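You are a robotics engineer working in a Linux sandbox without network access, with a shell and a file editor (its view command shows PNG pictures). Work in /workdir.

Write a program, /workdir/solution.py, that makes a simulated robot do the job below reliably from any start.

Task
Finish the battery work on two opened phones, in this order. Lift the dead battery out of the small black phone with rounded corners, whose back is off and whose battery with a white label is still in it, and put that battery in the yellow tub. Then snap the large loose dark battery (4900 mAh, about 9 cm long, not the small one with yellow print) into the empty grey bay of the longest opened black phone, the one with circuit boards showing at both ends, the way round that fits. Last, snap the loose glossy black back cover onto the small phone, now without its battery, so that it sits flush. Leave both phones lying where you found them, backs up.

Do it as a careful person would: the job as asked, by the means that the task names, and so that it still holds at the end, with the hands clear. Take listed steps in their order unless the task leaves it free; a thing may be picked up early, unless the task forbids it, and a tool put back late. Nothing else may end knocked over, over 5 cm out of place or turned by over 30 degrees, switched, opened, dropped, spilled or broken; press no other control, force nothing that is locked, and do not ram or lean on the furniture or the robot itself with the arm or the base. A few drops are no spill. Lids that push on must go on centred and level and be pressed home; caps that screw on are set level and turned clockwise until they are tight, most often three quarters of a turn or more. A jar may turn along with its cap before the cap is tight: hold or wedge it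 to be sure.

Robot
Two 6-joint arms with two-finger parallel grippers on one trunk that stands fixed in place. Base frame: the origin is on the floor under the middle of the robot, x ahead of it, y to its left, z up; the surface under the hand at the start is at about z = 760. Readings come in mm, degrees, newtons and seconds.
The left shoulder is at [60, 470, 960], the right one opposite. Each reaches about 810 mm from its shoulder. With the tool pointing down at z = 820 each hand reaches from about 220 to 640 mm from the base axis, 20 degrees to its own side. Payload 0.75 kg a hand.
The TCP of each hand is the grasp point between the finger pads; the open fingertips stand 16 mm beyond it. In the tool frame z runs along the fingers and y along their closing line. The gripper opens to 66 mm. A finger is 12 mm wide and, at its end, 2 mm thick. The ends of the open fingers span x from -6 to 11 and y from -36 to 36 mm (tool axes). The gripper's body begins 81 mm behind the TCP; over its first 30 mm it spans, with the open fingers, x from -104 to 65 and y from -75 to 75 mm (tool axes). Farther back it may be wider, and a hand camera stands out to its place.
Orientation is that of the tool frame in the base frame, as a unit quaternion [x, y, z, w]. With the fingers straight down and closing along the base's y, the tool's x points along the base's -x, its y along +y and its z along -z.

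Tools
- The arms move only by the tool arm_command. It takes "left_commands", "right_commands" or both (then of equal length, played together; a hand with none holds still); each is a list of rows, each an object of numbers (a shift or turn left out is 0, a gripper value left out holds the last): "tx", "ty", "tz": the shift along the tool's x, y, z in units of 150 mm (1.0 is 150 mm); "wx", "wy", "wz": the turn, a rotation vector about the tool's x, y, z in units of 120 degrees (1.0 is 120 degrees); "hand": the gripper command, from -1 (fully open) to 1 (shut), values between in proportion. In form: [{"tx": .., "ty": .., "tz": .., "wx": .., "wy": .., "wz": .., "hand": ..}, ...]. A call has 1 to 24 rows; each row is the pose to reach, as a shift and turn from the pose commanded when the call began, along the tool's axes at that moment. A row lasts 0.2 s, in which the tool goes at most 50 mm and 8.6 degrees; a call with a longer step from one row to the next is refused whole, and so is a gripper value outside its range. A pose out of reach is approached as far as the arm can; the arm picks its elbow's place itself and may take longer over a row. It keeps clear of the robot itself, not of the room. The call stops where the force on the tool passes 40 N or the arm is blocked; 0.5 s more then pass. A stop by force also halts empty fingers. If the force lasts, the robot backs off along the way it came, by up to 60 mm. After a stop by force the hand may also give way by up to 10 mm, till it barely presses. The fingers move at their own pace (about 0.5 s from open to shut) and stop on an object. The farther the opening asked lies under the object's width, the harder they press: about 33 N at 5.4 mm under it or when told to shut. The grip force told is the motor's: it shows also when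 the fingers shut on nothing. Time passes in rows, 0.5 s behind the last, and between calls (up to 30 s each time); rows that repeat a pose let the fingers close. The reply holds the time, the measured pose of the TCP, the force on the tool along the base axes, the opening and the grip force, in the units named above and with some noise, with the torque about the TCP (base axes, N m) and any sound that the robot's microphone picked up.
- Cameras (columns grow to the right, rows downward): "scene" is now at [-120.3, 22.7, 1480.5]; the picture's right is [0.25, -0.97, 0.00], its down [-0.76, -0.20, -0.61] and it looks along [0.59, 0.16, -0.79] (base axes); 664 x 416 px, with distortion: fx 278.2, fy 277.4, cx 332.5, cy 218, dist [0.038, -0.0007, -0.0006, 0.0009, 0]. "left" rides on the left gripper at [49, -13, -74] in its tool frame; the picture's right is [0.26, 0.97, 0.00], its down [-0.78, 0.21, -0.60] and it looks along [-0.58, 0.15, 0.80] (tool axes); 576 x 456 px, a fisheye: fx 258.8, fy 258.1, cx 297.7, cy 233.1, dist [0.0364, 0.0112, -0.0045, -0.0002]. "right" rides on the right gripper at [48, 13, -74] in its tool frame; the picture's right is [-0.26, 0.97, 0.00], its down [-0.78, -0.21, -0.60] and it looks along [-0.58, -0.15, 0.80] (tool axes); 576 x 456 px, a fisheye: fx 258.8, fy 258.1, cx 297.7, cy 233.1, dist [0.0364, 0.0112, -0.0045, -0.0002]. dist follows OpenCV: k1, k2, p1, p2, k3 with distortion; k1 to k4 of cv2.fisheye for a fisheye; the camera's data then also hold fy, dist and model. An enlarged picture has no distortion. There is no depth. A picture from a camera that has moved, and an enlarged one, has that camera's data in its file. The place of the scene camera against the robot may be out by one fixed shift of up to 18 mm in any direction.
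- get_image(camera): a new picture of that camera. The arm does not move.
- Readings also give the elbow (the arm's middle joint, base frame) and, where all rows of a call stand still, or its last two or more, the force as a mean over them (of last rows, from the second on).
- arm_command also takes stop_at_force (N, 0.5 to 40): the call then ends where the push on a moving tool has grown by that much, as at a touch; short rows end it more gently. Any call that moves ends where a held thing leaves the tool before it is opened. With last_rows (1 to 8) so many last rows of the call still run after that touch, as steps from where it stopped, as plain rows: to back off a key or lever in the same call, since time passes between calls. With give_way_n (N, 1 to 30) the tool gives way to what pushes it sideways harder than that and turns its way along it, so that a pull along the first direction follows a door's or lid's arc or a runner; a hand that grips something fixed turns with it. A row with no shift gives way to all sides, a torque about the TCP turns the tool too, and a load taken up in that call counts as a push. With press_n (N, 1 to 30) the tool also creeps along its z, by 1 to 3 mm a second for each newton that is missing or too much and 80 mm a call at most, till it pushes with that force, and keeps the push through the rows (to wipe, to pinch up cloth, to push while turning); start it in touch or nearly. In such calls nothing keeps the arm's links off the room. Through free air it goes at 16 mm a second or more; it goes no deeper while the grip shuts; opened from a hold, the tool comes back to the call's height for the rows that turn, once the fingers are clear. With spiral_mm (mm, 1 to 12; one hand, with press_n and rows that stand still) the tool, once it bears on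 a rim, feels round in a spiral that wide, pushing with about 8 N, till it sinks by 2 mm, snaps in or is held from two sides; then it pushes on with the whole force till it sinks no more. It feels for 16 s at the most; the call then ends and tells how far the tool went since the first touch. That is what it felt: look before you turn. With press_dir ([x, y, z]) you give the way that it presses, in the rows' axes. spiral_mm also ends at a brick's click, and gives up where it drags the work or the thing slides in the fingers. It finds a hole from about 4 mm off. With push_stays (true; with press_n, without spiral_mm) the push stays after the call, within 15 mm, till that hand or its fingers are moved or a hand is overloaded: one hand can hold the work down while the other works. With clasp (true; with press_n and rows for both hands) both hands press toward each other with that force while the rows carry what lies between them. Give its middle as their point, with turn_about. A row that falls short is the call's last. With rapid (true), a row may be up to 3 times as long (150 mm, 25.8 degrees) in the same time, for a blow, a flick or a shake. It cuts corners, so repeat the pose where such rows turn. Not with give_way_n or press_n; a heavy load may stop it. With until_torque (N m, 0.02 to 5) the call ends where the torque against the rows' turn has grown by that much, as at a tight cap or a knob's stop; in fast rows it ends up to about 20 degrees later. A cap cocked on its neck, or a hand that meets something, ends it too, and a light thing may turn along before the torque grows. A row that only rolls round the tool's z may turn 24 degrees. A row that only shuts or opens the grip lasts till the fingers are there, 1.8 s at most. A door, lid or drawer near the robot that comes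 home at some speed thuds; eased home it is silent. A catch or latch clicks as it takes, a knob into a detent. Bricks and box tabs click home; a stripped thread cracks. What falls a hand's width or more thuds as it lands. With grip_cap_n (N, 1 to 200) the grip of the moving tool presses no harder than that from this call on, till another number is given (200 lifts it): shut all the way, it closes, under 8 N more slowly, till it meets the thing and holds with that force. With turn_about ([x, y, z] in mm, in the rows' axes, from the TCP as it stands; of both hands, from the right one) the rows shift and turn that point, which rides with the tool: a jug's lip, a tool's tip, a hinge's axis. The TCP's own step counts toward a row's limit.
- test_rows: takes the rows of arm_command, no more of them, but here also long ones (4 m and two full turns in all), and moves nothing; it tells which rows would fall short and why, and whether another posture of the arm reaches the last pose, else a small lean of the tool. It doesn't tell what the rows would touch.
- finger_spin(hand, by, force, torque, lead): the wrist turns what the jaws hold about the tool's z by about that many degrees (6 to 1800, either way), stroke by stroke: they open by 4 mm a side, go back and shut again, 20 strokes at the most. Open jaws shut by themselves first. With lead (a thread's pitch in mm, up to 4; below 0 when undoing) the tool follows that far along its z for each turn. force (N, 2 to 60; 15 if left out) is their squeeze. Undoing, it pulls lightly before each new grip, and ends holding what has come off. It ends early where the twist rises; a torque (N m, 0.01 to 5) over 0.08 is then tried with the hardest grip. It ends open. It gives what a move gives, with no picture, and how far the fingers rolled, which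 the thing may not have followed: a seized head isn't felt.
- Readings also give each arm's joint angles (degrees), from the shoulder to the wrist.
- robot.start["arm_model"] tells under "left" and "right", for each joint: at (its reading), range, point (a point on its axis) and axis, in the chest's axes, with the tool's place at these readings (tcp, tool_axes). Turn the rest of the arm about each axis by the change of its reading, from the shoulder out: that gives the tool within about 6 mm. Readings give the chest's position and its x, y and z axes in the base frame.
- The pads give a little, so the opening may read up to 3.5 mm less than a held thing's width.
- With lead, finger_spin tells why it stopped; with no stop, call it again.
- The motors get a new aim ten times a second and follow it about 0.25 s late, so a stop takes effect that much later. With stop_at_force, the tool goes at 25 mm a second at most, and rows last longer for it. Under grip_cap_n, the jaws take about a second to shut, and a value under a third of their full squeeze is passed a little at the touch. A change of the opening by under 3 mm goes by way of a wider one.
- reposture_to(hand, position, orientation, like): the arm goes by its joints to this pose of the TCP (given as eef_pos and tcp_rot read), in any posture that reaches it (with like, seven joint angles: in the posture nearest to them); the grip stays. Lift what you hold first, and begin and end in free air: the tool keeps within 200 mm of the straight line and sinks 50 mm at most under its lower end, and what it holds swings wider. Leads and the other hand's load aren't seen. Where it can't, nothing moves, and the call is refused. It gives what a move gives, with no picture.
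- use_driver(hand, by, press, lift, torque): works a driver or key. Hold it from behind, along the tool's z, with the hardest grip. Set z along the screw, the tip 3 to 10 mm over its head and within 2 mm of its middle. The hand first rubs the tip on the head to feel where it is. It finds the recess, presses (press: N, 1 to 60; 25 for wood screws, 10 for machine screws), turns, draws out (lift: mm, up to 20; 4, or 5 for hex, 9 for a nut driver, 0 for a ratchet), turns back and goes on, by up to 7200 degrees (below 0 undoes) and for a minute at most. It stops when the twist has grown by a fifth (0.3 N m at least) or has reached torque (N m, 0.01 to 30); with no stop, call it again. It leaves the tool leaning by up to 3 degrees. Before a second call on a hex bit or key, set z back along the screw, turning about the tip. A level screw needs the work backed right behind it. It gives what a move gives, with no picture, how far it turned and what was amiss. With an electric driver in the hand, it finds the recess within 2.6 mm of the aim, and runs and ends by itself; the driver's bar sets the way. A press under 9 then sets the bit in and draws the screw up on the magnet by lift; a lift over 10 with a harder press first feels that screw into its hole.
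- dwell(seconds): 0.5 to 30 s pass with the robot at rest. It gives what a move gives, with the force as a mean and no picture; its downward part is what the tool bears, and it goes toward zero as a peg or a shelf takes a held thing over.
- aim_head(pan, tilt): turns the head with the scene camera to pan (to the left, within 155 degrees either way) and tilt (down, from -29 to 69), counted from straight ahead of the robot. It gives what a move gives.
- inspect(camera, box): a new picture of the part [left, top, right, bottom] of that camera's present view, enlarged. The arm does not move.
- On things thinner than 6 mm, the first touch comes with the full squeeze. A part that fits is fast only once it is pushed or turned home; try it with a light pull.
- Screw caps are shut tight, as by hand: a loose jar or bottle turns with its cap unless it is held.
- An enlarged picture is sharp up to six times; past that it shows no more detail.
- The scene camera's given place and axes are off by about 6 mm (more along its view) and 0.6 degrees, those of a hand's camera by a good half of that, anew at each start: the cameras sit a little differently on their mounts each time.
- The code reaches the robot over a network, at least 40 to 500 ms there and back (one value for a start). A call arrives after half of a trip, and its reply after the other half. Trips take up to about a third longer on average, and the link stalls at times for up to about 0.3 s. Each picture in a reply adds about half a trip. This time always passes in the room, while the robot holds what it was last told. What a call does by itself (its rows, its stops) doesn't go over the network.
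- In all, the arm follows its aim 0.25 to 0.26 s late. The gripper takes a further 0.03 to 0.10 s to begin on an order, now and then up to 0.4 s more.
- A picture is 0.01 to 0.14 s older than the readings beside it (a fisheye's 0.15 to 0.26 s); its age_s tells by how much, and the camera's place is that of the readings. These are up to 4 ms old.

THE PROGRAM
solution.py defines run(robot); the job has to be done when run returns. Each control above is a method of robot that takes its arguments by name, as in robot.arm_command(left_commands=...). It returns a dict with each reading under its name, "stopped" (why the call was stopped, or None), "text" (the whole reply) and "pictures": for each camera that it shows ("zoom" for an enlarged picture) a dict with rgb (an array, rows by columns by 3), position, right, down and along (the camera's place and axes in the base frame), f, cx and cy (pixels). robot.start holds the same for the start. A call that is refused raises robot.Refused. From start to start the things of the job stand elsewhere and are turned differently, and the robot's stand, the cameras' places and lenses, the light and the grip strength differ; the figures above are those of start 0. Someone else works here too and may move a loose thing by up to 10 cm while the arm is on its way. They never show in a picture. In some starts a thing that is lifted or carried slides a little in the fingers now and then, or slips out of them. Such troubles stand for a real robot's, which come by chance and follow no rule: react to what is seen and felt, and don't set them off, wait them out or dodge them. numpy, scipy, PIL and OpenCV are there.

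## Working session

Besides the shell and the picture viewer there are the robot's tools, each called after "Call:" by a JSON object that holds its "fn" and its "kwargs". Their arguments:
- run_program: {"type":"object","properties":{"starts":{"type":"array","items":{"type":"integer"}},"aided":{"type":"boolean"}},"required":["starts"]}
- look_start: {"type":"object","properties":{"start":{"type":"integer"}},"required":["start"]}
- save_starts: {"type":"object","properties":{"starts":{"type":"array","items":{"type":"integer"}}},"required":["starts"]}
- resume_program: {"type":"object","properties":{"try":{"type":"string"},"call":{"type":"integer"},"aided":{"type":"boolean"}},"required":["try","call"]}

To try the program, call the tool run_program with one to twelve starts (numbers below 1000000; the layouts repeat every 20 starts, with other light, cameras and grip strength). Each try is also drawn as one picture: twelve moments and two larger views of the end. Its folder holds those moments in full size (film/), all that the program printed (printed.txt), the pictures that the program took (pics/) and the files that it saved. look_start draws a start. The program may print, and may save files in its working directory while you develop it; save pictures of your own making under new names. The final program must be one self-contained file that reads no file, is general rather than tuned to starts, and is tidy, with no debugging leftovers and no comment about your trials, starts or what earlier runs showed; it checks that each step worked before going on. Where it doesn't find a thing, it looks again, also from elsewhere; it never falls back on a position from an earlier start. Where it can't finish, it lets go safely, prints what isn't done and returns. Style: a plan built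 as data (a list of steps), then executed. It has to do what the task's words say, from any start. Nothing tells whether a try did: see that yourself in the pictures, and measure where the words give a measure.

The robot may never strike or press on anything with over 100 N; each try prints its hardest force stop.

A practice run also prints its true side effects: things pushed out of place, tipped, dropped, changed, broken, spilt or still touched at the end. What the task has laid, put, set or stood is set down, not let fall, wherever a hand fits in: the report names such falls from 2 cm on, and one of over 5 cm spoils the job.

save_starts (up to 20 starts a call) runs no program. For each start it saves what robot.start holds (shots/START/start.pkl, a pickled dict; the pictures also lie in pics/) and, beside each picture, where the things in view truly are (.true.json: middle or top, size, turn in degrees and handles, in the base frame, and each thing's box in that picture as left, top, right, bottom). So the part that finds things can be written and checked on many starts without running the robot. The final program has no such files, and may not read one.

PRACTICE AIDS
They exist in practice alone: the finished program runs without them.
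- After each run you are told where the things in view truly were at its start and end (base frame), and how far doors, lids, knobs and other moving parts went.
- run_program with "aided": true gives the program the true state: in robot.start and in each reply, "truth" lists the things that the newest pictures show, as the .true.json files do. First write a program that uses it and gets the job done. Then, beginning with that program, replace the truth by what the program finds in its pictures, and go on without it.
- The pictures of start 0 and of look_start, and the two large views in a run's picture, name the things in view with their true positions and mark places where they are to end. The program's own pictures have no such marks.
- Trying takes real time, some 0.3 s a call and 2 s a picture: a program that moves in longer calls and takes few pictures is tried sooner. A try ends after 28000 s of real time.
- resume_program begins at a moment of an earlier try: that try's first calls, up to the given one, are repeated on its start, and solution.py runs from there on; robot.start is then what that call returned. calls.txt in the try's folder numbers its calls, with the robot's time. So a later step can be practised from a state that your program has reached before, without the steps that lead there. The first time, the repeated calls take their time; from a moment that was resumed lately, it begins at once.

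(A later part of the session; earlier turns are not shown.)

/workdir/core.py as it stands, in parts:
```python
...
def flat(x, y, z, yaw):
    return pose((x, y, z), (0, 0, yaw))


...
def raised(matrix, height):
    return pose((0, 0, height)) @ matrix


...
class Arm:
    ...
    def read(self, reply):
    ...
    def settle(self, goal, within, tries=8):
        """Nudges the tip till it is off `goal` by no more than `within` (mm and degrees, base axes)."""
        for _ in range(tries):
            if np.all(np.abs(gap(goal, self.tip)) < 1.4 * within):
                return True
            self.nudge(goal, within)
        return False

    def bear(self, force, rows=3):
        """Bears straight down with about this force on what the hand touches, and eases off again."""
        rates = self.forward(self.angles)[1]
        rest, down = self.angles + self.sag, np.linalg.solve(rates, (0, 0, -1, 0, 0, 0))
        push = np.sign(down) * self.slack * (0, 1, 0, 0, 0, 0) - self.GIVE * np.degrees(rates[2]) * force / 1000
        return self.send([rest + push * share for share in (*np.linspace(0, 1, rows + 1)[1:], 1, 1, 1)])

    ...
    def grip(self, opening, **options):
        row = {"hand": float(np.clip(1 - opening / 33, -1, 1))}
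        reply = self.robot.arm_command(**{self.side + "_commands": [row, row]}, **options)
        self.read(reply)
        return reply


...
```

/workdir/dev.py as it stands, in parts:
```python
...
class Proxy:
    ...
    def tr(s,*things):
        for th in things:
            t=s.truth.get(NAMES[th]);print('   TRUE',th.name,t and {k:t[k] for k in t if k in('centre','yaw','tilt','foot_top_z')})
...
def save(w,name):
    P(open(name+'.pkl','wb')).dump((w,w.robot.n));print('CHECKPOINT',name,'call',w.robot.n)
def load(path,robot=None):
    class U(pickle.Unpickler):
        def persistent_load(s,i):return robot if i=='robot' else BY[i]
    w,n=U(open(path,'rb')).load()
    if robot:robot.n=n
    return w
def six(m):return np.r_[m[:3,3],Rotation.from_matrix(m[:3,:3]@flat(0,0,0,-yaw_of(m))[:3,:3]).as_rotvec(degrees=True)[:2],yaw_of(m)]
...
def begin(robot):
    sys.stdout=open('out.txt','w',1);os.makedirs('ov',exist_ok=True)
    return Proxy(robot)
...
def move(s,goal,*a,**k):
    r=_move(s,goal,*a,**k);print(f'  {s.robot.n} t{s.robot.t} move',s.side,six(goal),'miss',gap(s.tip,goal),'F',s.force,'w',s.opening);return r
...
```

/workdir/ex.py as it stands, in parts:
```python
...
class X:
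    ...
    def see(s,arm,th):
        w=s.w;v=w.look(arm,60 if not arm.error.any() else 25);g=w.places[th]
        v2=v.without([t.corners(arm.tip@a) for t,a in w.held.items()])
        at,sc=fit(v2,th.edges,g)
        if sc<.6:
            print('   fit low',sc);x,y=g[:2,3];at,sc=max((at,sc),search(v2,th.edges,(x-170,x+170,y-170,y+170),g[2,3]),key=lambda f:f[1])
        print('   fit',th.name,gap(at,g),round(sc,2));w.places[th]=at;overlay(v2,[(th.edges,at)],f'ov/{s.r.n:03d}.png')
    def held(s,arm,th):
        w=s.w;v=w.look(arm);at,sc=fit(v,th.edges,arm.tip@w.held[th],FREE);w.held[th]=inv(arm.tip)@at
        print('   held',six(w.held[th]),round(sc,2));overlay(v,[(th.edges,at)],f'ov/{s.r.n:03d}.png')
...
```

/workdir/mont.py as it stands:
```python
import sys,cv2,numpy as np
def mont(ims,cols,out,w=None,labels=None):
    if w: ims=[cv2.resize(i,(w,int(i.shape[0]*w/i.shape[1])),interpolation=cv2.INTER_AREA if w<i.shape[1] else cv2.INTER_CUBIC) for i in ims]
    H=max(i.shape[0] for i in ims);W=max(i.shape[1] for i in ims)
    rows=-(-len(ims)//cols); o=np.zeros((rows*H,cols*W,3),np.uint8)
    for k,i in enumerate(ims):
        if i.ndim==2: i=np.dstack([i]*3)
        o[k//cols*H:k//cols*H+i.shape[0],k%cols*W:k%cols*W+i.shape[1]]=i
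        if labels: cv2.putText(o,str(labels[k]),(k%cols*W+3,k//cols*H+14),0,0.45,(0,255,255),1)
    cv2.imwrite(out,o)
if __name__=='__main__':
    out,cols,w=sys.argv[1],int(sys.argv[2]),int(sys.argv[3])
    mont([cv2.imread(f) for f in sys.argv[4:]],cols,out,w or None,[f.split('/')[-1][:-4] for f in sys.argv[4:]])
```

```bash
cd /workdir && cat dev.py ex.py solution.py; ls; ls runs | tail -20
```

```text
"""Development harness: logging proxy, checkpoints, overlays."""
import sys,pickle,os,time
import core
from core import *
np.set_printoptions(precision=2,suppress=True,linewidth=220)
NAMES={SMALL_PHONE:'black smartphone',DEAD_BATTERY:'old phone battery',TUB:'yellow dead cell tub',LONG_PHONE:'opened smartphone',NEW_BATTERY:'large phone battery',COVER:'black back cover'}
BY={t.name:t for t in NAMES}
class Proxy:
    def __init__(s,robot,n=0):
        s._r=robot;s.start=robot.start;s.Refused=robot.Refused;s.n=n;s.truth={};s.pics=[];s.t=0;s.last=None
    def __getattr__(s,k):
        f=getattr(s._r,k)
        def g(**kw):
            r=f(**kw);s.n+=1;s.t=r.get('time_s',s.t);s.last=r
            for t in r.get('truth') or []:s.truth[t['name']]=t
            if r.get('stopped'):print('   STOP',s.n,r['stopped'],{k:r[k] for k in r if k.endswith(('width','finger_force','contact_force'))})
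            for l in r['text'].split('\n'):
                if any(w in l.lower() for w in('sound','click','thud','heard','snap')):print('   SOUND',s.n,l,repr(r.get('heard')))
            if k=='inspect':s.pics.append((s.n,kw['camera'],r['pictures']['zoom']))
            return r
        return g
    def tr(s,*things):
        for th in things:
            t=s.truth.get(NAMES[th]);print('   TRUE',th.name,t and {k:t[k] for k in t if k in('centre','yaw','tilt','foot_top_z')})
class P(pickle.Pickler):
    def persistent_id(s,o):
        if isinstance(o,Proxy):return 'robot'
        if isinstance(o,Thing):return o.name
def save(w,name):
    P(open(name+'.pkl','wb')).dump((w,w.robot.n));print('CHECKPOINT',name,'call',w.robot.n)
def load(path,robot=None):
    class U(pickle.Unpickler):
        def persistent_load(s,i):return robot if i=='robot' else BY[i]
    w,n=U(open(path,'rb')).load()
    if robot:robot.n=n
    return w
def six(m):return np.r_[m[:3,3],Rotation.from_matrix(m[:3,:3]@flat(0,0,0,-yaw_of(m))[:3,:3]).as_rotvec(degrees=True)[:2],yaw_of(m)]
def overlay(view,items,name=None):
    im=(255*(view.rgb[:,:,::-1].clip(0,255)/255)**.8).astype(np.uint8).copy()
    cv2.drawContours(im,cv2.findContours(view.open,cv2.RETR_LIST,cv2.CHAIN_APPROX_SIMPLE)[0],-1,(255,120,0),1)
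    for edges,at in items:
        p,_,miss,w,seen=match_edges(view,edges,at,3)
        for u,m,ww,s in zip(view.project(p),miss,w,seen):
            if s:cv2.circle(im,tuple(np.round(u*16).astype(int)),14,(0,255,0) if abs(m)<.9 and ww>.5 else(0,0,255),-1,cv2.LINE_AA,4)
    if name:cv2.imwrite(name,im)
    return im
def begin(robot):
    sys.stdout=open('out.txt','w',1);os.makedirs('ov',exist_ok=True)
    return Proxy(robot)
_move=Arm.move
def move(s,goal,*a,**k):
    r=_move(s,goal,*a,**k);print(f'  {s.robot.n} t{s.robot.t} move',s.side,six(goal),'miss',gap(s.tip,goal),'F',s.force,'w',s.opening);return r
Arm.move=move
_look=Worker.look
def look(s,arm,*a,**k):
    e=arm.error.copy();t=time.process_time();v=_look(s,arm,*a,**k)
    print(f'  {s.robot.n} look',arm.side,'tip',six(arm.tip),'derr',arm.error-e,'area',v.area,'cpu %.1f'%(time.process_time()-t));return v
Worker.look=look

_learn=Arm.learn
def learn(s,leads,ways,travel):
    if getattr(Arm,'verbose',0):print('        ways',ways,'lead',leads,'travel',travel,'sag',s.sag,'slack',s.slack)
    _learn(s,leads,ways,travel)
Arm.learn=learn

_nudge=Arm.nudge
def nudge(s,goal,*a,**k):
    r=_nudge(s,goal,*a,**k);print(f'    {s.robot.n} nudge miss',gap(s.tip,goal),'F',s.force);return r
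Arm.nudge=nudge
from dev import *
W=np.array([.5,.5,1,1,1,.7]);FREE=np.full(6,30.)
class X:
    def __init__(s,w):s.w=w;s.r=w.robot
    def see(s,arm,th):
        w=s.w;v=w.look(arm,60 if not arm.error.any() else 25);g=w.places[th]
        v2=v.without([t.corners(arm.tip@a) for t,a in w.held.items()])
        at,sc=fit(v2,th.edges,g)
        if sc<.6:
            print('   fit low',sc);x,y=g[:2,3];at,sc=max((at,sc),search(v2,th.edges,(x-170,x+170,y-170,y+170),g[2,3]),key=lambda f:f[1])
        print('   fit',th.name,gap(at,g),round(sc,2));w.places[th]=at;overlay(v2,[(th.edges,at)],f'ov/{s.r.n:03d}.png')
    def held(s,arm,th):
        w=s.w;v=w.look(arm);at,sc=fit(v,th.edges,arm.tip@w.held[th],FREE);w.held[th]=inv(arm.tip)@at
        print('   held',six(w.held[th]),round(sc,2));overlay(v,[(th.edges,at)],f'ov/{s.r.n:03d}.png')
    def pick(s,arm,th,yaw,op):
        w=s.w;G=lambda h:w.places[th]@flat(0,0,h,yaw)
        arm.grip(op);arm.move(G(110));s.see(arm,th);arm.move(G(22));s.see(arm,th)
        for k in range(3):
            arm.move(G(th.size[2]+4));arm.settle(G(th.size[2]+4),W);arm.move(G(-1.5));s.see(arm,th)
            e=six(inv(G(0))@arm.tip);print('   down',e)
            if e[2]<1.5:break
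        arm.grip(0);w.held[th]=inv(arm.tip)@w.places[th];w.held[th][1,3]=0;print('   gripped',arm.opening)
import sys; sys.path.insert(0,'/workdir')
from ex import *
def run(robot):
    robot=begin(robot)
    w=Worker(robot);w.survey();arm=w.arms['left'];x=X(w);th=DEAD_BATTERY
    x.pick(arm,th,90,52);save(w,'a');base=arm.tip
    arm.move(raised(base,7)@pose(turn=(0,10,0)));
    for f in(2,4,7):
        if 'pop' in arm.heard:break
        arm.bear(f);print('BEAR',f,six(arm.tip),arm.force)
    arm.move(raised(base,18));x.held(arm,th);robot.tr(th,SMALL_PHONE)
    arm.move(raised(base,85));tub=w.places[TUB];T=lambda h:arm.leaning(flat(tub[0,3],tub[1,3]-5,763+h,0))
    arm.move(T(85));x.see(arm,TUB);x.held(arm,th);arm.move(T(60));arm.move(T(12));robot.inspect(camera='left',box=HAND_BOX['left']);robot.tr(th,TUB);arm.move(T(6));robot.inspect(camera='left',box=HAND_BOX['left']);robot.tr(th,TUB)
    arm.grip(50);del w.held[th];del w.places[th];arm.move(T(90));w.look(arm);robot.tr(th,TUB)
    th=COVER;x.pick(arm,th,90,66);arm.move(raised(arm.tip,20));x.held(arm,th);robot.tr(th);save(w,'b')
    S=lambda h,dy=0:w.places[SMALL_PHONE]@flat(0,dy,4.2+h,0)@inv(w.held[th])
    arm.move(S(20,70));x.see(arm,SMALL_PHONE);arm.move(S(8));x.held(arm,th);arm.settle(S(5),W);save(w,'c')
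    arm.move(S(-1));x.held(arm,th);print(six(inv(S(0))@arm.tip));robot.tr(th,SMALL_PHONE)
    arm.grip(66);del w.held[th];arm.move(raised(arm.tip,20));w.places[th]=w.places[SMALL_PHONE]@flat(0,0,4.2,0);x.see(arm,th);robot.tr(th,SMALL_PHONE);save(w,'d')
    arm.grip(0);G=lambda h:w.places[th]@flat(0,0,h,90)
    arm.move(G(8))
    for f in(3,10,20):
        r=arm.bear(f);print('BEAR',f,six(arm.tip),arm.force)
    arm.move(G(40));arm.grip(66);x.see(arm,th);robot.tr(th,SMALL_PHONE)
__pycache__
an1.py
an2.py
an3.py
an4.py
ba.py
build.sh
cal.pkl
cal.py
cal2.py
cases.txt
core.py
dev.py
edge0.py
ex.py
fcal.py
lib0.py
loc0.py
mont.py
o.txt
pics
plot.py
poses7.pkl
runs
shots
solution.py
src
start0
t0.py
t1.py
t2.py
t3.py
tab.py
v
vis0.py
008_start0
009_start0
010_start0
010_start5
011_start0
011_start5
011_start7
011_start9
012_start5
013_start5
014_start5
015_start5
016_start5
017_start5
018_start5
019_start5
020_start5
021_start5
022_start5
023_start9
```

```bash
cd /workdir && cat runs/023_start9/out.txt | cut -c1-200; cat runs/023_start9/calls.txt | sed -n 40,80p | cut -c1-150; ls runs/023_start9 runs/023_start9/ov runs/023_start9/film
```

```text
  2 t5.1 move left [ 330.  390. 1040.    0.  -21.    0.] miss [-0.7  -0.19  5.37 -0.25 -0.04 -0.25] F [-1.1  0.6 -1.4] w 40.0
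  5 t9.9 move right [ 330. -390. 1040.    0.  -21.    0.] miss [-1.45  0.67  3.16  0.29  0.11  0.39] F [0.8 0.5 4.7] w 40.0
[('yellow tub', 0.71), ('dead battery', 0.96), ('long phone', 0.88), ('small phone', 0.91), ('large battery', 1.0)]
0.8819593356800653 [  0.     0.   -16.77   0.46   0.19  -0.  ]
  16 t30.1 move left [452.9   98.77 874.2   -0.    -0.     0.3 ] miss [ -4.95   1.04 -11.54   0.88   1.28   0.24] F [-9.5  8.6 -3.3] w 52.1
  17 look left tip [451.2  100.31 864.12  -0.45   3.05   2.15] derr [ 3.25  0.5   1.46 -1.26  1.77  1.64] area 42961 cpu 0.3
   fit dead battery [-0.13  0.31 -0.    0.    0.   -0.17] 0.91
  18 t33.4 move left [452.77  99.07 786.2   -0.    -0.     0.14] miss [ 0.19  0.36 -1.1   0.2   0.05  0.11] F [-9.5  9.2 -1.6] w 52.1
  19 look left tip [453.25 100.01 784.72   0.3    0.04   0.67] derr [ 0.29  0.57 -0.37  0.1  -0.02  0.43] area 11939 cpu 0.2
   fit dead battery [ 0.02 -0.03 -0.    0.    0.   -0.01] 0.84
  20 t36.0 move left [452.79  99.04 772.4   -0.    -0.     0.13] miss [-1.02 -0.48  1.92  0.02 -0.1   0.05] F [-11.8  11.2   0.4] w 52.1
    21 nudge miss [ 0.05 -0.64 -0.29  0.15 -0.34 -0.01] F [-9.8 10.5 -0.4]
  22 t39.4 move left [452.79  99.04 762.7   -0.    -0.     0.13] miss [ 0.33 -1.14  1.91 -0.22 -0.32  0.08] F [ 3.7 -4.1  2.5] w 52.1
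  23 look left tip [453.15  98.26 764.91  -0.16  -0.29   0.24] derr [0.03 0.36 0.3  0.06 0.02 0.03] area 8276 cpu 0.1
   fit dead battery [ 0.18 -0.1  -0.   -0.    0.    0.03] 0.97
   down [ 0.17 -0.69  0.71 -0.16 -0.29  0.08]
   gripped 41.0
CHECKPOINT a call 24
   SOUND 25 heard: pop 'pop'
  25 t43.0 move left [453.15  98.26 772.11  -0.2    9.71   0.21] miss [ 1.18  1.29 -0.7  -0.01  0.16 -0.01] F [-7.1  5.5 -0.6] w 41.0
  26 t45.1 move left [453.15  98.26 783.11  -0.16  -0.29   0.24] miss [-1.13 -0.55 -4.59  0.14  0.08 -0.1 ] F [ 13.3 -11.8  -2.4] w 41.0
  27 look left tip [451.86  97.66 778.3   -0.02  -0.18   0.17] derr [-0.16 -0.05 -0.22  0.    0.03  0.03] area 9806 cpu 0.1
   held [  0.39   0.27  -1.21   0.47  -3.79 -89.7 ] 0.92
   TRUE dead battery {'centre': [447.0, 99.0, 780.0], 'yaw': -90.0, 'tilt': 4, 'foot_top_z': [776.0, 784.0]}
   TRUE small phone {'centre': [461.0, 100.0, 762.0], 'yaw': -91.0, 'tilt': 0, 'foot_top_z': [760.0, 764.0]}
  28 t48.4 move left [453.15  98.26 850.11  -0.16  -0.29   0.24] miss [ 1.87 -0.05 -1.92 -0.   -0.09 -0.12] F [ 5.1 -4.  -2.3] w 41.0
  29 t51.5 move left [425.28 -45.91 848.   -14.57 -10.58   1.34] miss [-0.4   0.03  2.84  0.3  -0.04  0.12] F [-9.9 15.3 -2.8] w 41.0
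  30 look left tip [427.03 -44.55 850.13 -14.32 -10.22   0.85] derr [ 2.15  1.33 -0.7   0.05  0.28 -0.55] area 25144 cpu 0.2
   fit yellow tub [ 0.14  0.05 -0.    0.   -0.   -0.03] 0.88
  31 look left tip [427.02 -44.56 850.47 -14.31 -10.21   0.85] derr [-0.01 -0.01  0.34  0.01  0.01  0.01] area 24951 cpu 0.2
   held [  0.26   0.16  -1.01  -0.32  -3.5  -89.9 ] 0.87
  32 t54.9 move left [425.28 -45.91 823.   -13.77  -9.97   1.2 ] miss [-0.72  2.84 -4.1   0.57  0.05  0.12] F [-4.1  3.7 -3.3] w 41.0
  33 t57.3 move left [425.28 -45.91 775.   -12.97  -9.37   1.06] miss [-0.36  0.09  2.39 -0.12 -0.1  -0.16] F [-9.6 15.6 -0.9] w 41.0
   TRUE dead battery {'centre': [420.0, -45.0, 779.0], 'yaw': -91.0, 'tilt': 18, 'foot_top_z': [766.0, 792.0]}
   TRUE yellow tub {'centre': [420.0, -40.0, 790.0], 'yaw': -90.0, 'tilt': 0, 'foot_top_z': [760.0, 820.0]}
  35 t59.6 move left [425.28 -45.91 769.   -12.97  -9.37   1.06] miss [ 0.44 -1.07  4.2  -0.41 -0.16 -0.02] F [-1.   0.7  0.4] w 41.0
   TRUE dead battery {'centre': [421.0, -46.0, 775.0], 'yaw': -91.0, 'tilt': 19, 'foot_top_z': [762.0, 787.0]}
   TRUE yellow tub {'centre': [420.0, -40.0, 790.0], 'yaw': -90.0, 'tilt': 0, 'foot_top_z': [760.0, 820.0]}
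  38 t64.3 move left [425.28 -45.91 853.   -14.57 -10.58   1.34] miss [ 0.88 -1.61 -0.49 -0.26  0.15 -0.02] F [  7.9 -11.7   0.6] w 50.0
  39 look left tip [426.06 -47.74 852.29 -14.8  -10.42   1.26] derr [-0.11 -0.22 -0.23  0.05 -0.02 -0.11] area 32339 cpu 0.2
   TRUE dead battery {'centre': [419.0, -44.0, 764.0], 'yaw': -89.0, 'tilt': 0, 'foot_top_z': [762.0, 766.0]}
   TRUE yellow tub {'centre': [418.0, -36.0, 790.0], 'yaw': -92.0, 'tilt': 0, 'foot_top_z': [760.0, 820.0]}
  41 t71.6 move left [324.34 118.38 870.    -0.     0.    90.28] miss [ 2.3  -0.76  7.9  -1.12 -0.65  0.29] F [ 5.2 -6.4  2.3] w 65.9
  42 look left tip [325.51 115.44 877.9   -1.03  -1.    91.23] derr [-1.12 -2.18  0.    0.06 -0.34  0.67] area 47898 cpu 0.4
   fit back cover [ 0.59  0.83 -0.   -0.   -0.    0.61] 0.78
  43 t75.3 move left [324.93 119.22 782.    -0.     0.    90.89] miss [-4.3   3.38 -5.19  0.92  0.77 -0.22] F [-0.6  0.7 -1.8] w 65.9
  44 look left tip [321.23 122.96 777.17   1.12   0.59  91.14] derr [ 0.61  0.36  0.36  0.2  -0.19  0.47] area 11166 cpu 0.1
   fit back cover [-0.09  0.11 -0.    0.   -0.   -0.18] 0.62
  45 t77.7 move left [324.84 119.33 770.    -0.    -0.    90.71] miss [-0.93  0.93 -2.41  0.38  0.19 -0.08] F [ 0.9  1.6 -2.2] w 65.9
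    46 nudge miss [ 0.41 -1.26  1.72 -0.21 -0.27  0.02] F [-2.3  3.2 -0.9]
    47 nudge miss [-0.57 -0.34 -2.39  0.12  0.01  0.09] F [ 3.  -4.8 -3.6]
    48 nudge miss [ 1.03 -2.55  3.74 -0.47 -0.65  0.1 ] F [ 5.5 -7.2  0.4]
    49 nudge miss [-0.6   0.8   0.1   0.37 -0.19  0.15] F [-1.6  2.4 -2.7]
    50 nudge miss [ 0.37 -0.89  0.22 -0.01 -0.47  0.14] F [ 2.8 -4.7 -0.5]
    51 nudge miss [-0.45  0.67 -0.39  0.22 -0.38  0.06] F [-2.6  3.1 -2.3]
  52 t88.7 move left [324.84 119.33 758.5   -0.    -0.    90.71] miss [ 0.55 -0.35  2.12 -0.2  -0.12 -0.33] F [ 3.4 -4.9  1. ] w 65.9
  53 look left tip [325.54 119.22 760.8   -0.21  -0.21  90.45] derr [ 0.16  0.24  0.18 -0.01 -0.09  0.06] area 8585 cpu 0.1
   fit low 0.5994896227549007
   fit back cover [-0.06 -0.04  0.   -0.   -0.   -0.03] 0.6
   down [-0.08 -0.76  0.8  -0.21  0.21 -0.24]
   gripped 55.9
  55 t93.5 move left [325.48 119.1  780.8   -0.25  -0.31  90.54] miss [ 0.93 -1.35  0.61 -0.2  -0.16  0.05] F [ 3.7 -5.4 -1.7] w 55.9
  56 look left tip [326.46 117.88 781.16  -0.4   -0.43  90.46] derr [ 0.04  0.12 -0.24  0.05  0.04 -0.13] area 7247 cpu 0.1
   held [ -0.17   0.09  -0.58   0.5   -1.12 -89.89] 0.63
   TRUE back cover {'centre': [321.0, 119.0, 784.0], 'yaw': 0.0, 'tilt': 0, 'foot_top_z': [781.0, 787.0]}
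CHECKPOINT b call 56
  58 t100.4 move left [535.01  99.37 784.78  -0.5    1.12   0.06] miss [ 1.81 -1.13  3.37 -0.08 -0.03  0.23] F [-16.1  13.6   1.6] w 55.9
  59 look left tip [535.49  98.17 788.23  -1.32   1.25  -0.87] derr [-1.34 -0.06  0.08 -0.74  0.17 -1.16] area 8602 cpu 0.1
   fit low 0.42723291977608585
   fit small phone [-43.28   0.34  -0.     0.     0.   179.31] 0.49
  61 t111.3 move left [421.37  99.68 772.78   0.49  -1.13 179.37] miss [-7.59  7.55 -4.18 -0.08 -0.09 -0.49] F [ 1.6 -1.6 -2.7] w 55.9
  62 look left tip [415.96 108.72 768.24   1.04  -1.34 179.86] derr [ 2.17  1.5  -0.36  0.61 -0.15  1.01] area 4295 cpu 0.1
   held [ -0.94   0.61  -0.63  -0.29  -0.38 -90.38] 0.84
    63 nudge miss [-2.27  2.46 -1.89  0.39 -0.95  0.19] F [-7.7  8.6  0.2]
    64 nudge miss [-1.36  1.11 -2.47 -0.04 -1.34 -0.24] F [ 4.1 -4.1 -3.7]
    65 nudge miss [-0.28  0.93 -0.69 -1.08 -0.98 -0.19] F [ 5.3 -5.6 -1.4]
    66 nudge miss [-0.81  0.38 -0.8  -1.28 -0.83  0.19] F [-2.2  2.1 -0.5]
    67 nudge miss [-0.34  0.91 -0.38 -1.21 -1.09  0.2 ] F [ 1.3 -0.9 -1.6]
    68 nudge miss [ 0.11  0.33 -1.47 -1.44 -1.32 -0.1 ] F [ 3.  -2.9 -1.2]
    69 nudge miss [-0.5  -0.32 -0.57 -1.64 -1.27 -0.12] F [ 1.6 -1.9 -0.8]
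    70 nudge miss [-0.51 -0.19 -0.47 -1.54 -1.31 -0.22] F [-2.5  1.6  0.3]
CHECKPOINT c call 70
  71 t125.7 move left [420.61 100.21 763.82  -0.29  -0.38 179.86] miss [-0.99  1.35  0.75  0.24  0.17  0.29] F [-9.9 10.1 -0.1] w 55.9
  72 look left tip [ 419.44  101.34  764.97    0.     -0.21 -179.95] derr [-0.18 -0.22  0.4   0.05 -0.01 -0.1 ] area 4064 cpu 0.1
   held [ -1.05   0.51  -0.9   -0.19  -0.56 -90.49] 0.87
[ 1.06 -1.23 -0.11 -0.19 -0.34  0.08]
   TRUE back cover {'centre': [415.0, 102.0, 768.0], 'yaw': 90.0, 'tilt': 1, 'foot_top_z': [764.0, 771.0]}
   TRUE small phone {'centre': [462.0, 100.0, 762.0], 'yaw': -91.0, 'tilt': 0, 'foot_top_z': [760.0, 764.0]}
  74 t129.5 move left [ 419.46  101.12  785.67    0.02   -0.19 -179.96] miss [-0.97  1.29 -1.01  0.3   0.23  0.07] F [-8.   8.1 -1.9] w 65.9
  75 look left tip [ 418.67  102.28  784.47    0.01   -0.14 -179.89] derr [ 0.18 -0.13 -0.19 -0.32 -0.18 -0.01] area 7925 cpu 0.1
   fit low 0.5476854981858285
   fit back cover [ 0.11  1.18 -0.    0.   -0.    0.01] 0.55
   TRUE back cover {'centre': [415.0, 102.0, 766.0], 'yaw': 90.0, 'tilt': 3, 'foot_top_z': [760.0, 773.0]}
   TRUE small phone {'centre': [462.0, 100.0, 762.0], 'yaw': -91.0, 'tilt': 0, 'foot_top_z': [760.0, 764.0]}
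CHECKPOINT d call 75
  77 t134.2 move left [421.66 100.77 772.2   -0.    -0.   179.49] miss [-0.74  0.38 -2.06  0.2   0.28  0.04] F [ 2.7 -2.9 -0.7] w 0.0
BEAR 3 [421.47 100.88 769.35   0.04   0.12 179.55] [ 3.  -4.3  9.8]
BEAR 10 [421.29 101.17 769.16   0.01   0.13 179.58] [-6.   6.2 14.7]
BEAR 20 [421.09 101.37 768.96  -0.04   0.09 179.57] [  8.  -10.4  25.4]
  81 t142.3 move left [421.66 100.77 804.2   -0.    -0.   179.49] miss [ 0.62 -0.58 -2.64  0.06  0.09 -0.2 ] F [ 5.1 -6.6 -0.4] w 0.0
  83 look left tip [422.22  99.81 801.75   0.07   0.28 179.24] derr [-0.05 -0.17  0.09  0.1   0.15 -0.1 ] area 12969 cpu 0.2
   fit back cover [ 0.33 -0.17 -0.   -0.   -0.    0.02] 0.67
   TRUE back cover {'centre': [416.0, 102.0, 766.0], 'yaw': 90.0, 'tilt': 3, 'foot_top_z': [760.0, 773.0]}
   TRUE small phone {'centre': [463.0, 99.0, 762.0], 'yaw': -90.0, 'tilt': 0, 'foot_top_z': [760.0, 764.0]}
40 66.1 s arm_command
41 71.6 s arm_command
42 71.8 s inspect
43 75.3 s arm_command
44 75.5 s inspect
45 77.7 s arm_command
46 79.2 s arm_command
47 80.7 s arm_command
48 82.2 s arm_command
49 83.7 s arm_command
50 85.1 s arm_command
51 86.6 s arm_command
52 88.7 s arm_command
53 88.9 s inspect
54 91.4 s arm_command
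55 93.5 s arm_command
56 93.7 s inspect
57 99.5 s arm_command
58 100.4 s arm_command
59 100.5 s inspect
60 106.9 s arm_command
61 111.3 s arm_command
62 111.5 s inspect
63 113.3 s arm_command
64 114.8 s arm_command
65 116.3 s arm_command
66 117.8 s arm_command
67 119.4 s arm_command
68 120.8 s arm_command
69 122.3 s arm_command
70 123.8 s arm_command
71 125.7 s arm_command
72 125.9 s inspect
73 127.4 s arm_command
74 129.5 s arm_command
75 129.7 s inspect
76 131.9 s arm_command
77 134.2 s arm_command
78 136.0 s arm_command
79 137.9 s arm_command
80 139.8 s arm_command
runs/023_start9:
a.pkl
b.pkl
c.pkl
calls.txt
d.pkl
film
film.png
out.txt
ov
pics
printed.txt
solution.py

runs/023_start9/film:
00_0s.png
01_12s.png
02_26s.png
03_39s.png
04_51s.png
05_64s.png
06_78s.png
07_89s.png
08_107s.png
09_119s.png
10_134s.png
11_144s.png

runs/023_start9/ov:
017.png
019.png
023.png
027.png
030.png
031.png
042.png
044.png
053.png
056.png
059.png
062.png
072.png
075.png
083.png
```

View /workdir/start0/pics/000_scene.png

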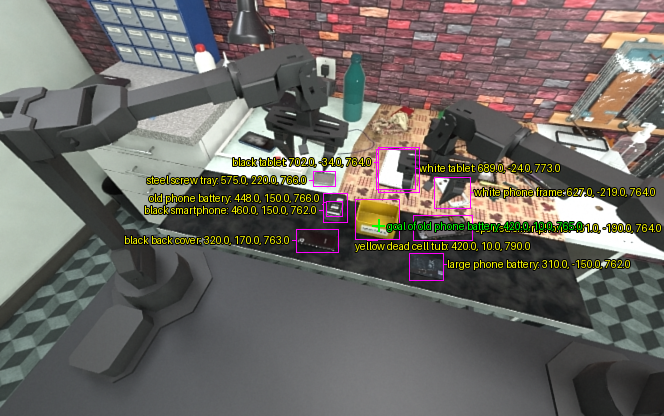

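```bash
cd /workdir && ls shots/0 shots/0/pics; python3 -c "
import json
d=json.load(open('shots/0/pics/000_scene.true.json'))
for t in (d if isinstance(d,list) else d.get('things',d)): print(t)
" | cut -c1-330
cat > solution.py <<'E'
import sys; sys.path.insert(0,'/workdir')
from ex import *
def run(robot):
    robot=begin(robot)
    w=load('/workdir/runs/023_start9/b.pkl',robot);arm=w.arms['left'];x=X(w);th=COVER
    S=lambda h,dy=0,dx=0:w.places[SMALL_PHONE]@flat(dx,dy,4.2+h,0)@inv(w.held[th])
    arm.move(S(40,0,65));x.see(arm,SMALL_PHONE);x.held(arm,th)
    arm.move(S(25,0,62));x.see(arm,SMALL_PHONE);x.held(arm,th)
    arm.move(S(9));x.held(arm,th);arm.settle(S(6),W);x.held(arm,th);save(w,'c')
    arm.move(S(-1));x.held(arm,th);print(six(inv(S(0))@arm.tip));robot.tr(th,SMALL_PHONE)
    arm.move(S(-4));x.held(arm,th);print(six(inv(S(0))@arm.tip));robot.tr(th,SMALL_PHONE)
    arm.grip(66);del w.held[th];arm.move(raised(arm.tip,20));w.places[th]=w.places[SMALL_PHONE]@flat(0,0,4.2,0);x.see(arm,th);robot.tr(th,SMALL_PHONE);save(w,'d')
    arm.grip(0);G=lambda h:w.places[th]@flat(0,0,h,90)
    arm.move(G(8))
    for f in(3,10,20):
        r=arm.bear(f);print('BEAR',f,six(arm.tip),arm.force)
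    arm.move(G(40));arm.grip(66);x.see(arm,th);robot.tr(th,SMALL_PHONE)
E
```

```text
shots/0:
pics
start.pkl

shots/0/pics:
000_left.json
000_left.png
000_left.true.json
000_right.json
000_right.png
000_right.true.json
000_scene.json
000_scene.png
000_scene.true.json
{'name': 'black smartphone', 'centre': [460.0, 150.0, 762.0], 'size': [56.0, 121.0, 4.0], 'yaw': -90.0, 'tilt': 0, 'foot_top_z': [760.0, 764.0], 'box': [323, 193, 347, 222]}
{'name': 'old phone battery', 'centre': [448.0, 150.0, 766.0], 'size': [42.0, 55.0, 4.0], 'yaw': -90.0, 'tilt': 0, 'foot_top_z': [764.0, 768.0], 'box': [326, 201, 342, 216]}
{'name': 'yellow dead cell tub', 'centre': [420.0, 10.0, 790.0], 'size': [120.0, 90.0, 60.0], 'yaw': -90.0, 'tilt': 0, 'foot_top_z': [760.0, 820.0], 'box': [355, 199, 399, 239]}
{'name': 'opened smartphone', 'centre': [461.0, -190.0, 764.0], 'size': [74.0, 163.0, 8.0], 'yaw': -157.0, 'tilt': 0, 'foot_top_z': [760.0, 768.0], 'box': [413, 215, 472, 240]}
{'name': 'large phone battery', 'centre': [310.0, -150.0, 762.0], 'size': [62.0, 88.0, 5.0], 'yaw': 0.0, 'tilt': 0, 'foot_top_z': [760.0, 764.0], 'box': [409, 253, 443, 280]}
{'name': 'black back cover', 'centre': [320.0, 170.0, 763.0], 'size': [57.0, 122.0, 6.0], 'yaw': 0.0, 'tilt': 0, 'foot_top_z': [760.0, 766.0], 'box': [296, 229, 338, 252]}
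{'name': 'white phone frame', 'centre': [627.0, -219.0, 764.0], 'size': [69.0, 138.0, 8.0], 'yaw': -63.0, 'tilt': 0, 'foot_top_z': [760.0, 768.0], 'box': [434, 177, 470, 208]}
{'name': 'steel screw tray', 'centre': [575.0, 220.0, 766.0], 'size': [75.0, 55.0, 12.0], 'yaw': -86.0, 'tilt': 0, 'foot_top_z': [760.0, 772.0], 'box': [313, 171, 335, 186]}
{'name': 'white tablet', 'centre': [689.0, -24.0, 773.0], 'size': [109.0, 197.0, 10.0], 'yaw': -95.0, 'tilt': 0, 'foot_top_z': [768.0, 778.0], 'box': [376, 149, 415, 189]}
{'name': 'black tablet', 'centre': [702.0, -34.0, 764.0], 'size': [118.0, 219.0, 8.0], 'yaw': -93.0, 'tilt': 0, 'foot_top_z': [760.0, 768.0], 'box': [378, 147, 419, 192]}
```

Call:
{"fn": "resume_program", "kwargs": {"try": "023_start9", "call": 56, "aided": true}}

```text
start 9: the program ran to its end; ended at 140 s after 32 calls; force stops 0; side effects: none; picture: runs/024_start9/film.png
truly, at the start (base frame, mm): black smartphone middle [460.0, 100.0, 762.0], turned -90.0 degrees; old phone battery middle [448.0, 100.0, 766.0], turned -90.0 degrees; yellow dead cell tub middle [420.0, -40.0, 790.0], turned -90.0 degrees; opened smartphone middle [430.0, -311.0, 764.0], turned -163.0 degrees; black back cover middle [320.0, 120.0, 763.0], turned 0.0 degrees; large phone battery middle [310.0, -200.0, 762.0], turned 0.0 degrees; steel screw tray middle [575.0, 170.0, 766.0], turned -86.0 degrees; white phone frame middle [627.0, -270.0, 764.0], turned -63.0 degrees; red socket switch middle [600.0, 353.0, 798.0], turned to -12.0 degrees (shut -12.0, open 12.0)
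truly, at the end (base frame, mm): black smartphone middle [459.0, 102.0, 762.0], turned -91.0 degrees; old phone battery middle [432.0, -71.0, 764.0], turned -97.0 degrees; yellow dead cell tub middle [432.0, -67.0, 790.0], turned -100.0 degrees; opened smartphone middle [430.0, -311.0, 764.0], turned -163.0 degrees; black back cover middle [459.0, 102.0, 767.0], turned -91.0 degrees; steel screw tray middle [575.0, 170.0, 766.0], turned -86.0 degrees; red socket switch middle [600.0, 353.0, 798.0], turned to -12.0 degrees (shut -12.0, open 12.0); white tablet middle [689.0, -75.0, 773.0], turned -95.0 degrees; black tablet middle [702.0, -85.0, 764.0], turned -93.0 degrees; large phone battery middle [310.0, -200.0, 762.0], turned 0.0 degrees; purple wire middle [824.0, 106.0, 762.0]; stripped donor phone middle [800.0, 250.0, 763.0], turned -15.0 degrees; white phone frame middle [627.0, -270.0, 764.0], turned -63.0 degrees; main circuit board middle [640.0, -419.0, 761.0], turned -91.0 degrees
truly, parts that move: red socket switch turns from -12 (shut) to 12 (open) degrees: -12 at the start, -12 to -12 on the way, -12 at the end
```

```bash
cd /workdir && cat runs/024_start9/out.txt | cut -c1-200; python3 mont.py v/a.png 4 480 runs/024_start9/ov/*.png
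```

```text
  57 t98.9 move left [465.21  34.16 804.78  -0.5    1.12   0.06] miss [-0.11  0.61 -4.11  0.34  0.45 -0.13] F [-14.1  15.7  -2.1] w 55.9
  58 look left tip [464.18  34.83 801.56  -0.63   1.92  -1.17] derr [-0.92  0.06  0.89 -0.48  0.36 -1.1 ] area 7589 cpu 0.1
   fit small phone [ 1.07  0.02 -0.    0.   -0.   -0.95] 0.87
  59 look left tip [464.2   34.76 801.69  -0.67   1.88  -1.17] derr [ 0.02 -0.07  0.13 -0.04 -0.04  0.01] area 7529 cpu 0.1
   held [  0.36   0.46  -0.56  -0.61   0.63 -90.23] 0.69
  60 t101.7 move left [464.7   36.8  789.75   0.6   -0.64  -0.55] miss [ 0.05 -0.15 -0.85 -0.06 -0.13  0.04] F [-8.4  9.2 -1.6] w 55.9
  61 look left tip [464.77  36.92 788.13   0.53  -0.71  -0.42] derr [ 0.02  0.27 -0.77 -0.02  0.06  0.09] area 4556 cpu 0.1
   fit small phone [ 0.02  0.01  0.    0.    0.   -0.03] 0.89
  62 look left tip [464.88  36.89 788.37   0.43  -0.69  -0.41] derr [ 0.11 -0.03  0.24 -0.1   0.02  0.01] area 4075 cpu 0.1
   held [  0.5    0.27  -0.1   -0.11   1.16 -89.76] 0.61
  63 t105.2 move left [465.42  99.02 773.28   0.09  -1.16  -1.05] miss [-2.56  0.38 -4.93 -0.03  0.22  0.02] F [ 7.2 -7.6 -2.5] w 55.9
  64 look left tip [462.05  99.65 768.02   0.27  -1.06  -0.53] derr [-0.81  0.25 -0.33  0.2  -0.13  0.5 ] area 7193 cpu 0.1
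   held [ -0.13   0.61  -1.1   -0.18  -0.55 -90.09] 0.84
    65 nudge miss [-0.27  1.1  -0.87 -0.91 -1.39  0.25] F [ 12.5 -13.4  -2.5]
    66 nudge miss [ 0.4  -0.01  4.52 -1.47 -1.73 -0.3 ] F [ 7.3 -6.4 -0.6]
    67 nudge miss [-0.34  0.28  0.72 -1.49 -1.61  0.03] F [ 6.3 -5.4 -2.2]
    68 nudge miss [-0.44  0.48  0.72 -1.46 -1.58  0.03] F [ 4.8 -4.8 -2.6]
    69 nudge miss [-1.38  1.51  0.03 -1.3  -1.41  0.03] F [ 6.5 -7.2 -1.9]
    70 nudge miss [-0.62  1.16 -1.78 -1.57 -1.71  0.05] F [ 12.4 -10.7  -2.1]
    71 nudge miss [-1.93  1.8   0.82 -1.73 -1.64  0.06] F [11.8 -9.7 -1.7]
    72 nudge miss [-1.87  1.49  0.1  -0.07  0.36 -0.04] F [-10.    8.7  -0.5]
  73 look left tip [463.88 100.32 771.19   0.14   0.96  -0.8 ] derr [-0.3   0.17 -0.2   0.03  0.04 -0.05] area 8145 cpu 0.1
   held [ -0.39   0.5   -0.93  -0.5   -0.54 -90.09] 0.77
CHECKPOINT c call 73
  74 t119.7 move left [466.32  98.76 764.12   0.5    0.53  -0.71] miss [ 0.3  -0.49  1.86 -0.16 -0.08 -0.03] F [ 7.7 -7.  -0.1] w 55.9
  75 look left tip [466.69  98.18 766.29   0.26   0.44  -0.75] derr [ 0.07 -0.1   0.31 -0.08 -0.01  0.  ] area 7569 cpu 0.1
   held [ -0.19   0.62  -1.12  -0.4   -0.58 -90.12] 0.88
[ 0.57 -0.45  0.99 -0.15 -0.13 -0.06]
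   TRUE back cover {'centre': [461.0, 99.0, 769.0], 'yaw': -91.0, 'tilt': 1, 'foot_top_z': [765.0, 772.0]}
   TRUE small phone {'centre': [461.0, 99.0, 762.0], 'yaw': -91.0, 'tilt': 0, 'foot_top_z': [760.0, 764.0]}
  76 t122.0 move left [466.12  98.64 761.31   0.41   0.57  -0.69] miss [ 0.75 -0.51  4.27 -0.21 -0.31 -0.02] F [ 2.4 -2.5  4.6] w 55.9
  77 look left tip [466.91  97.91 765.88   0.17   0.24  -0.74] derr [ 0.04 -0.22  0.3  -0.03 -0.02 -0.03] area 7468 cpu 0.1
   held [ -0.18   0.63  -1.15  -0.38  -0.59 -90.11] 0.87
[ 0.81 -0.71  0.55 -0.22 -0.35 -0.05]
   TRUE back cover {'centre': [462.0, 99.0, 768.0], 'yaw': -91.0, 'tilt': 1, 'foot_top_z': [765.0, 772.0]}
   TRUE small phone {'centre': [461.0, 99.0, 762.0], 'yaw': -91.0, 'tilt': 0, 'foot_top_z': [760.0, 764.0]}
  79 t125.8 move left [466.81  97.91 785.88   0.17   0.25  -0.75] miss [-1.37  0.61 -3.69  0.05  0.29 -0.06] F [ 2.8 -2.5 -2.3] w 65.9
  80 look left tip [465.77  98.4  781.91   0.17   0.5   -0.74] derr [ 0.33 -0.12 -0.28 -0.06 -0.04  0.06] area 11653 cpu 0.1
   fit back cover [ 0.25 -0.28  0.    0.   -0.   -0.16] 0.7
   TRUE back cover {'centre': [461.0, 99.0, 768.0], 'yaw': -92.0, 'tilt': 0, 'foot_top_z': [765.0, 771.0]}
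   TRUE small phone {'centre': [461.0, 99.0, 762.0], 'yaw': -91.0, 'tilt': 0, 'foot_top_z': [760.0, 764.0]}
CHECKPOINT d call 80
   SOUND 82 heard: snap 'snap'
  82 t129.9 move left [466.17  99.   772.2    0.     0.    -0.97] miss [-0.66  1.48 -0.3   0.3   0.25 -0.21] F [ 1.4 -1.3 -0.9] w 0.0
BEAR 3 [465.44 100.56 770.6    0.24   0.19  -1.19] [ 5.7 -5.4  9.2]
BEAR 10 [465.54 100.56 770.5    0.2    0.15  -1.18] [ 12.6 -12.8  15.6]
BEAR 20 [464.63 101.56 770.7    0.2    0.14  -1.18] [ 2.8 -3.9 22. ]
  86 t138.1 move left [466.17  99.   804.2    0.     0.    -0.97] miss [ 0.45  0.04 -0.6   0.12  0.11 -0.04] F [-9.5  9.6 -1.4] w 0.0
  88 look left tip [466.9   99.19 804.29   0.16   0.09  -1.22] derr [ 0.04 -0.05 -0.01 -0.05  0.01 -0.18] area 21109 cpu 0.1
   fit back cover [-2.32  1.73 -0.   -0.    0.    0.15] 0.84
   TRUE back cover {'centre': [459.0, 102.0, 767.0], 'yaw': -91.0, 'tilt': 0, 'foot_top_z': [764.0, 770.0]}
   TRUE small phone {'centre': [459.0, 102.0, 762.0], 'yaw': -91.0, 'tilt': 0, 'foot_top_z': [760.0, 764.0]}
```

View /workdir/v/a.png

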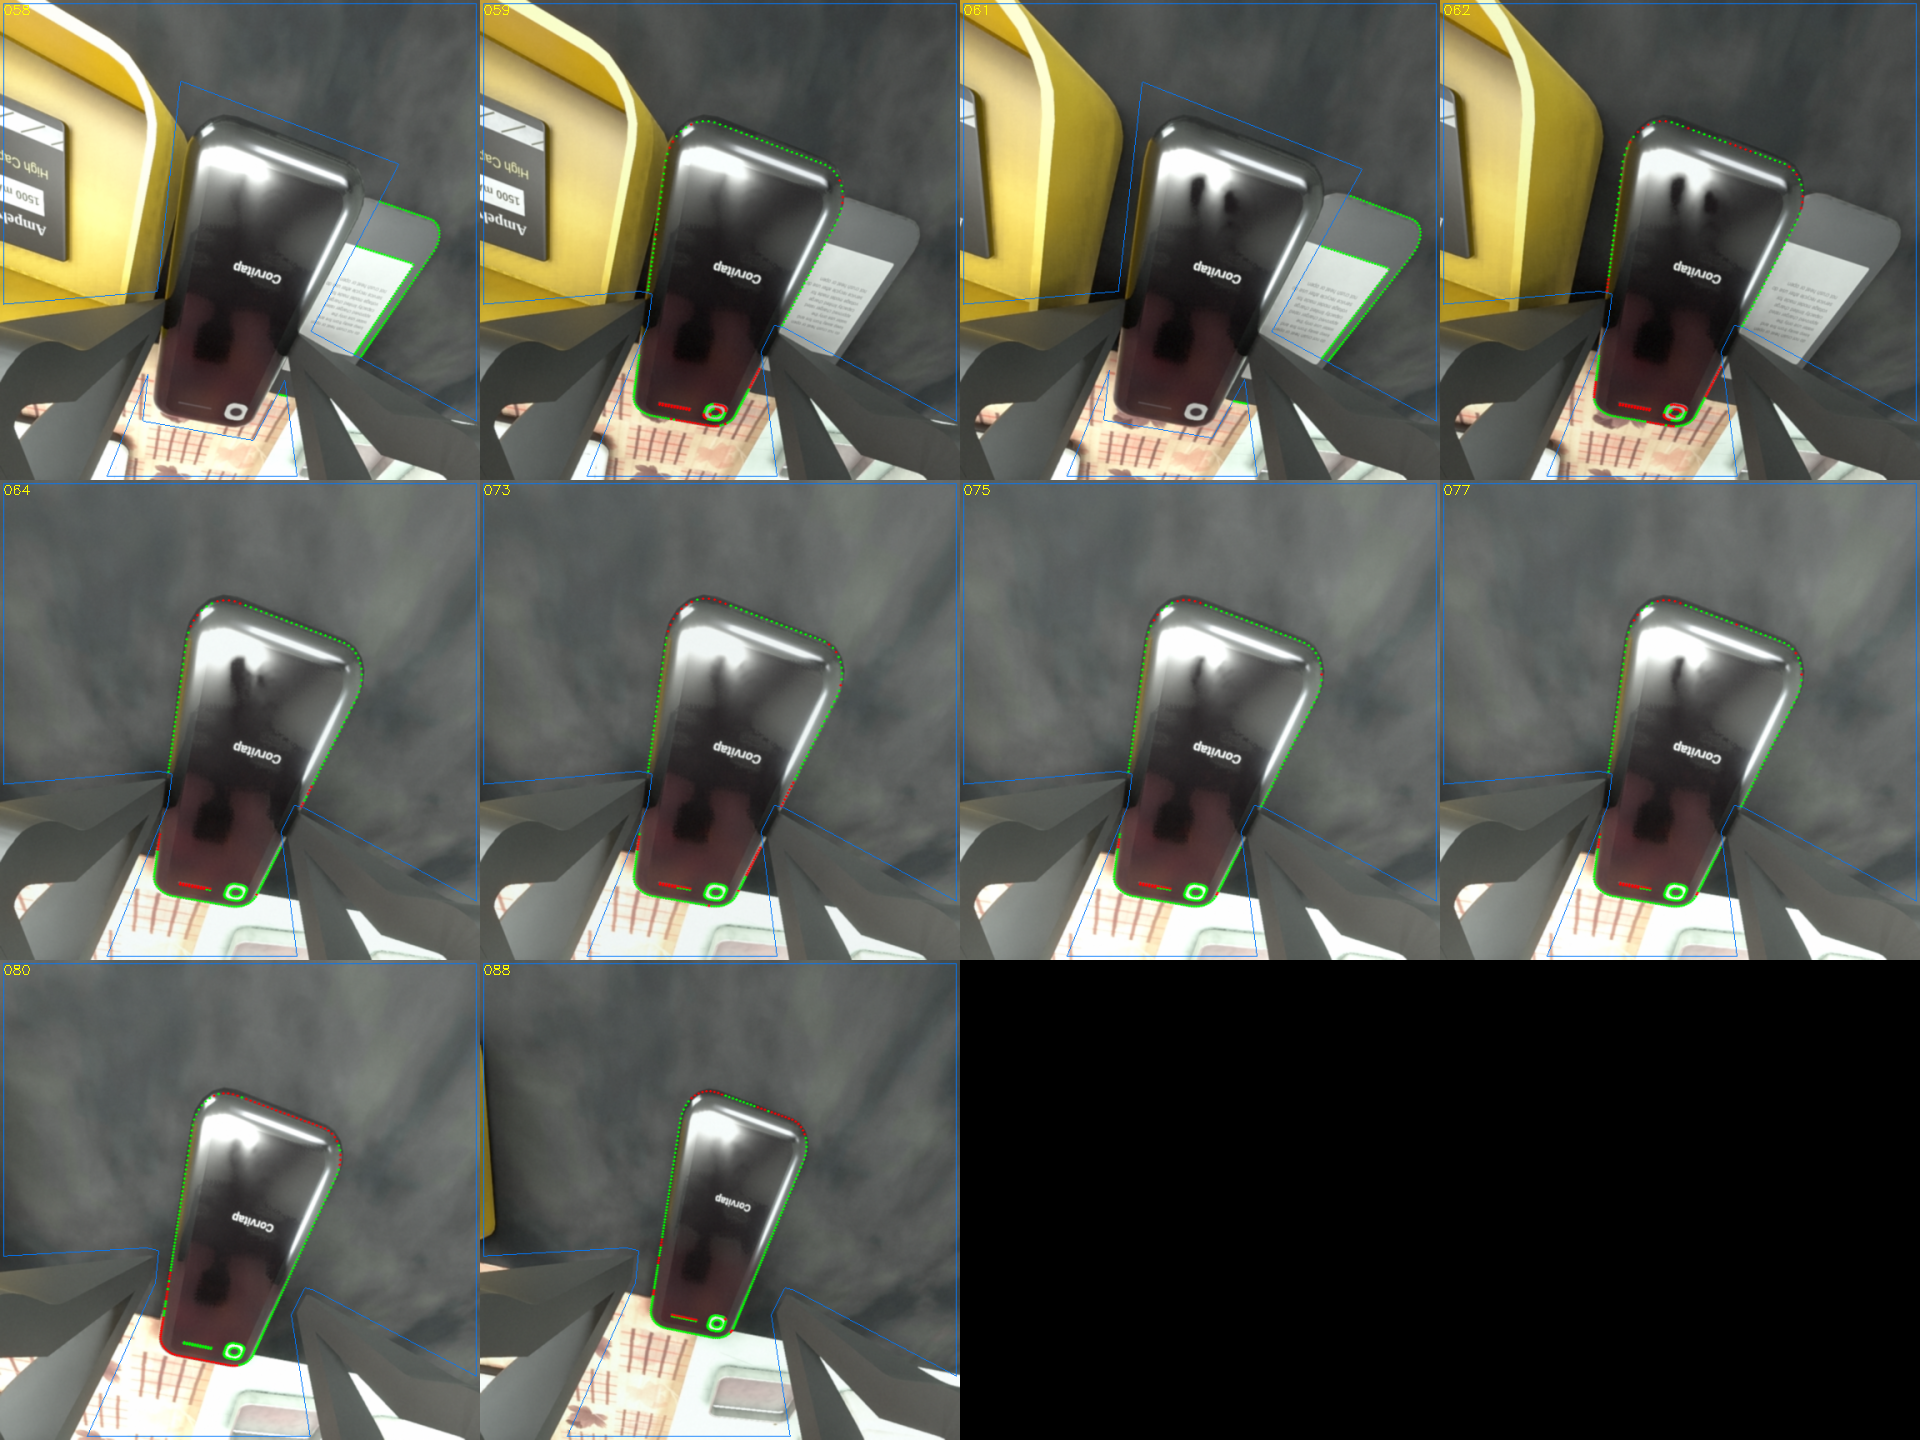

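```bash
cd /workdir && cat > solution.py <<'E'
import sys; sys.path.insert(0,'/workdir')
from ex import *
def run(robot):
    robot=begin(robot)
    w=load('/workdir/runs/024_start9/c.pkl',robot);arm=w.arms['left'];x=X(w);th=COVER
    d=np.array(eval(open('/workdir/cases.txt').read()))
    for k in (6,5,4,3,2,1,0):
        S=lambda h:w.places[SMALL_PHONE]@flat(k*d[0],k*d[1],4.2+h,k*d[2])@inv(w.held[th])
        arm.move(raised(arm.tip,6));arm.move(S(7));arm.settle(S(6),W)
        arm.move(S(-1));arm.bear(8);x.held(arm,th);print('OFF',k,six(inv(w.places[SMALL_PHONE])@arm.tip@w.held[th]),arm.force);robot.tr(th,SMALL_PHONE)
        if 'snap' in arm.heard:break
E
echo "(1,0,0)" > cases.txt
```

```text
(no output)
```

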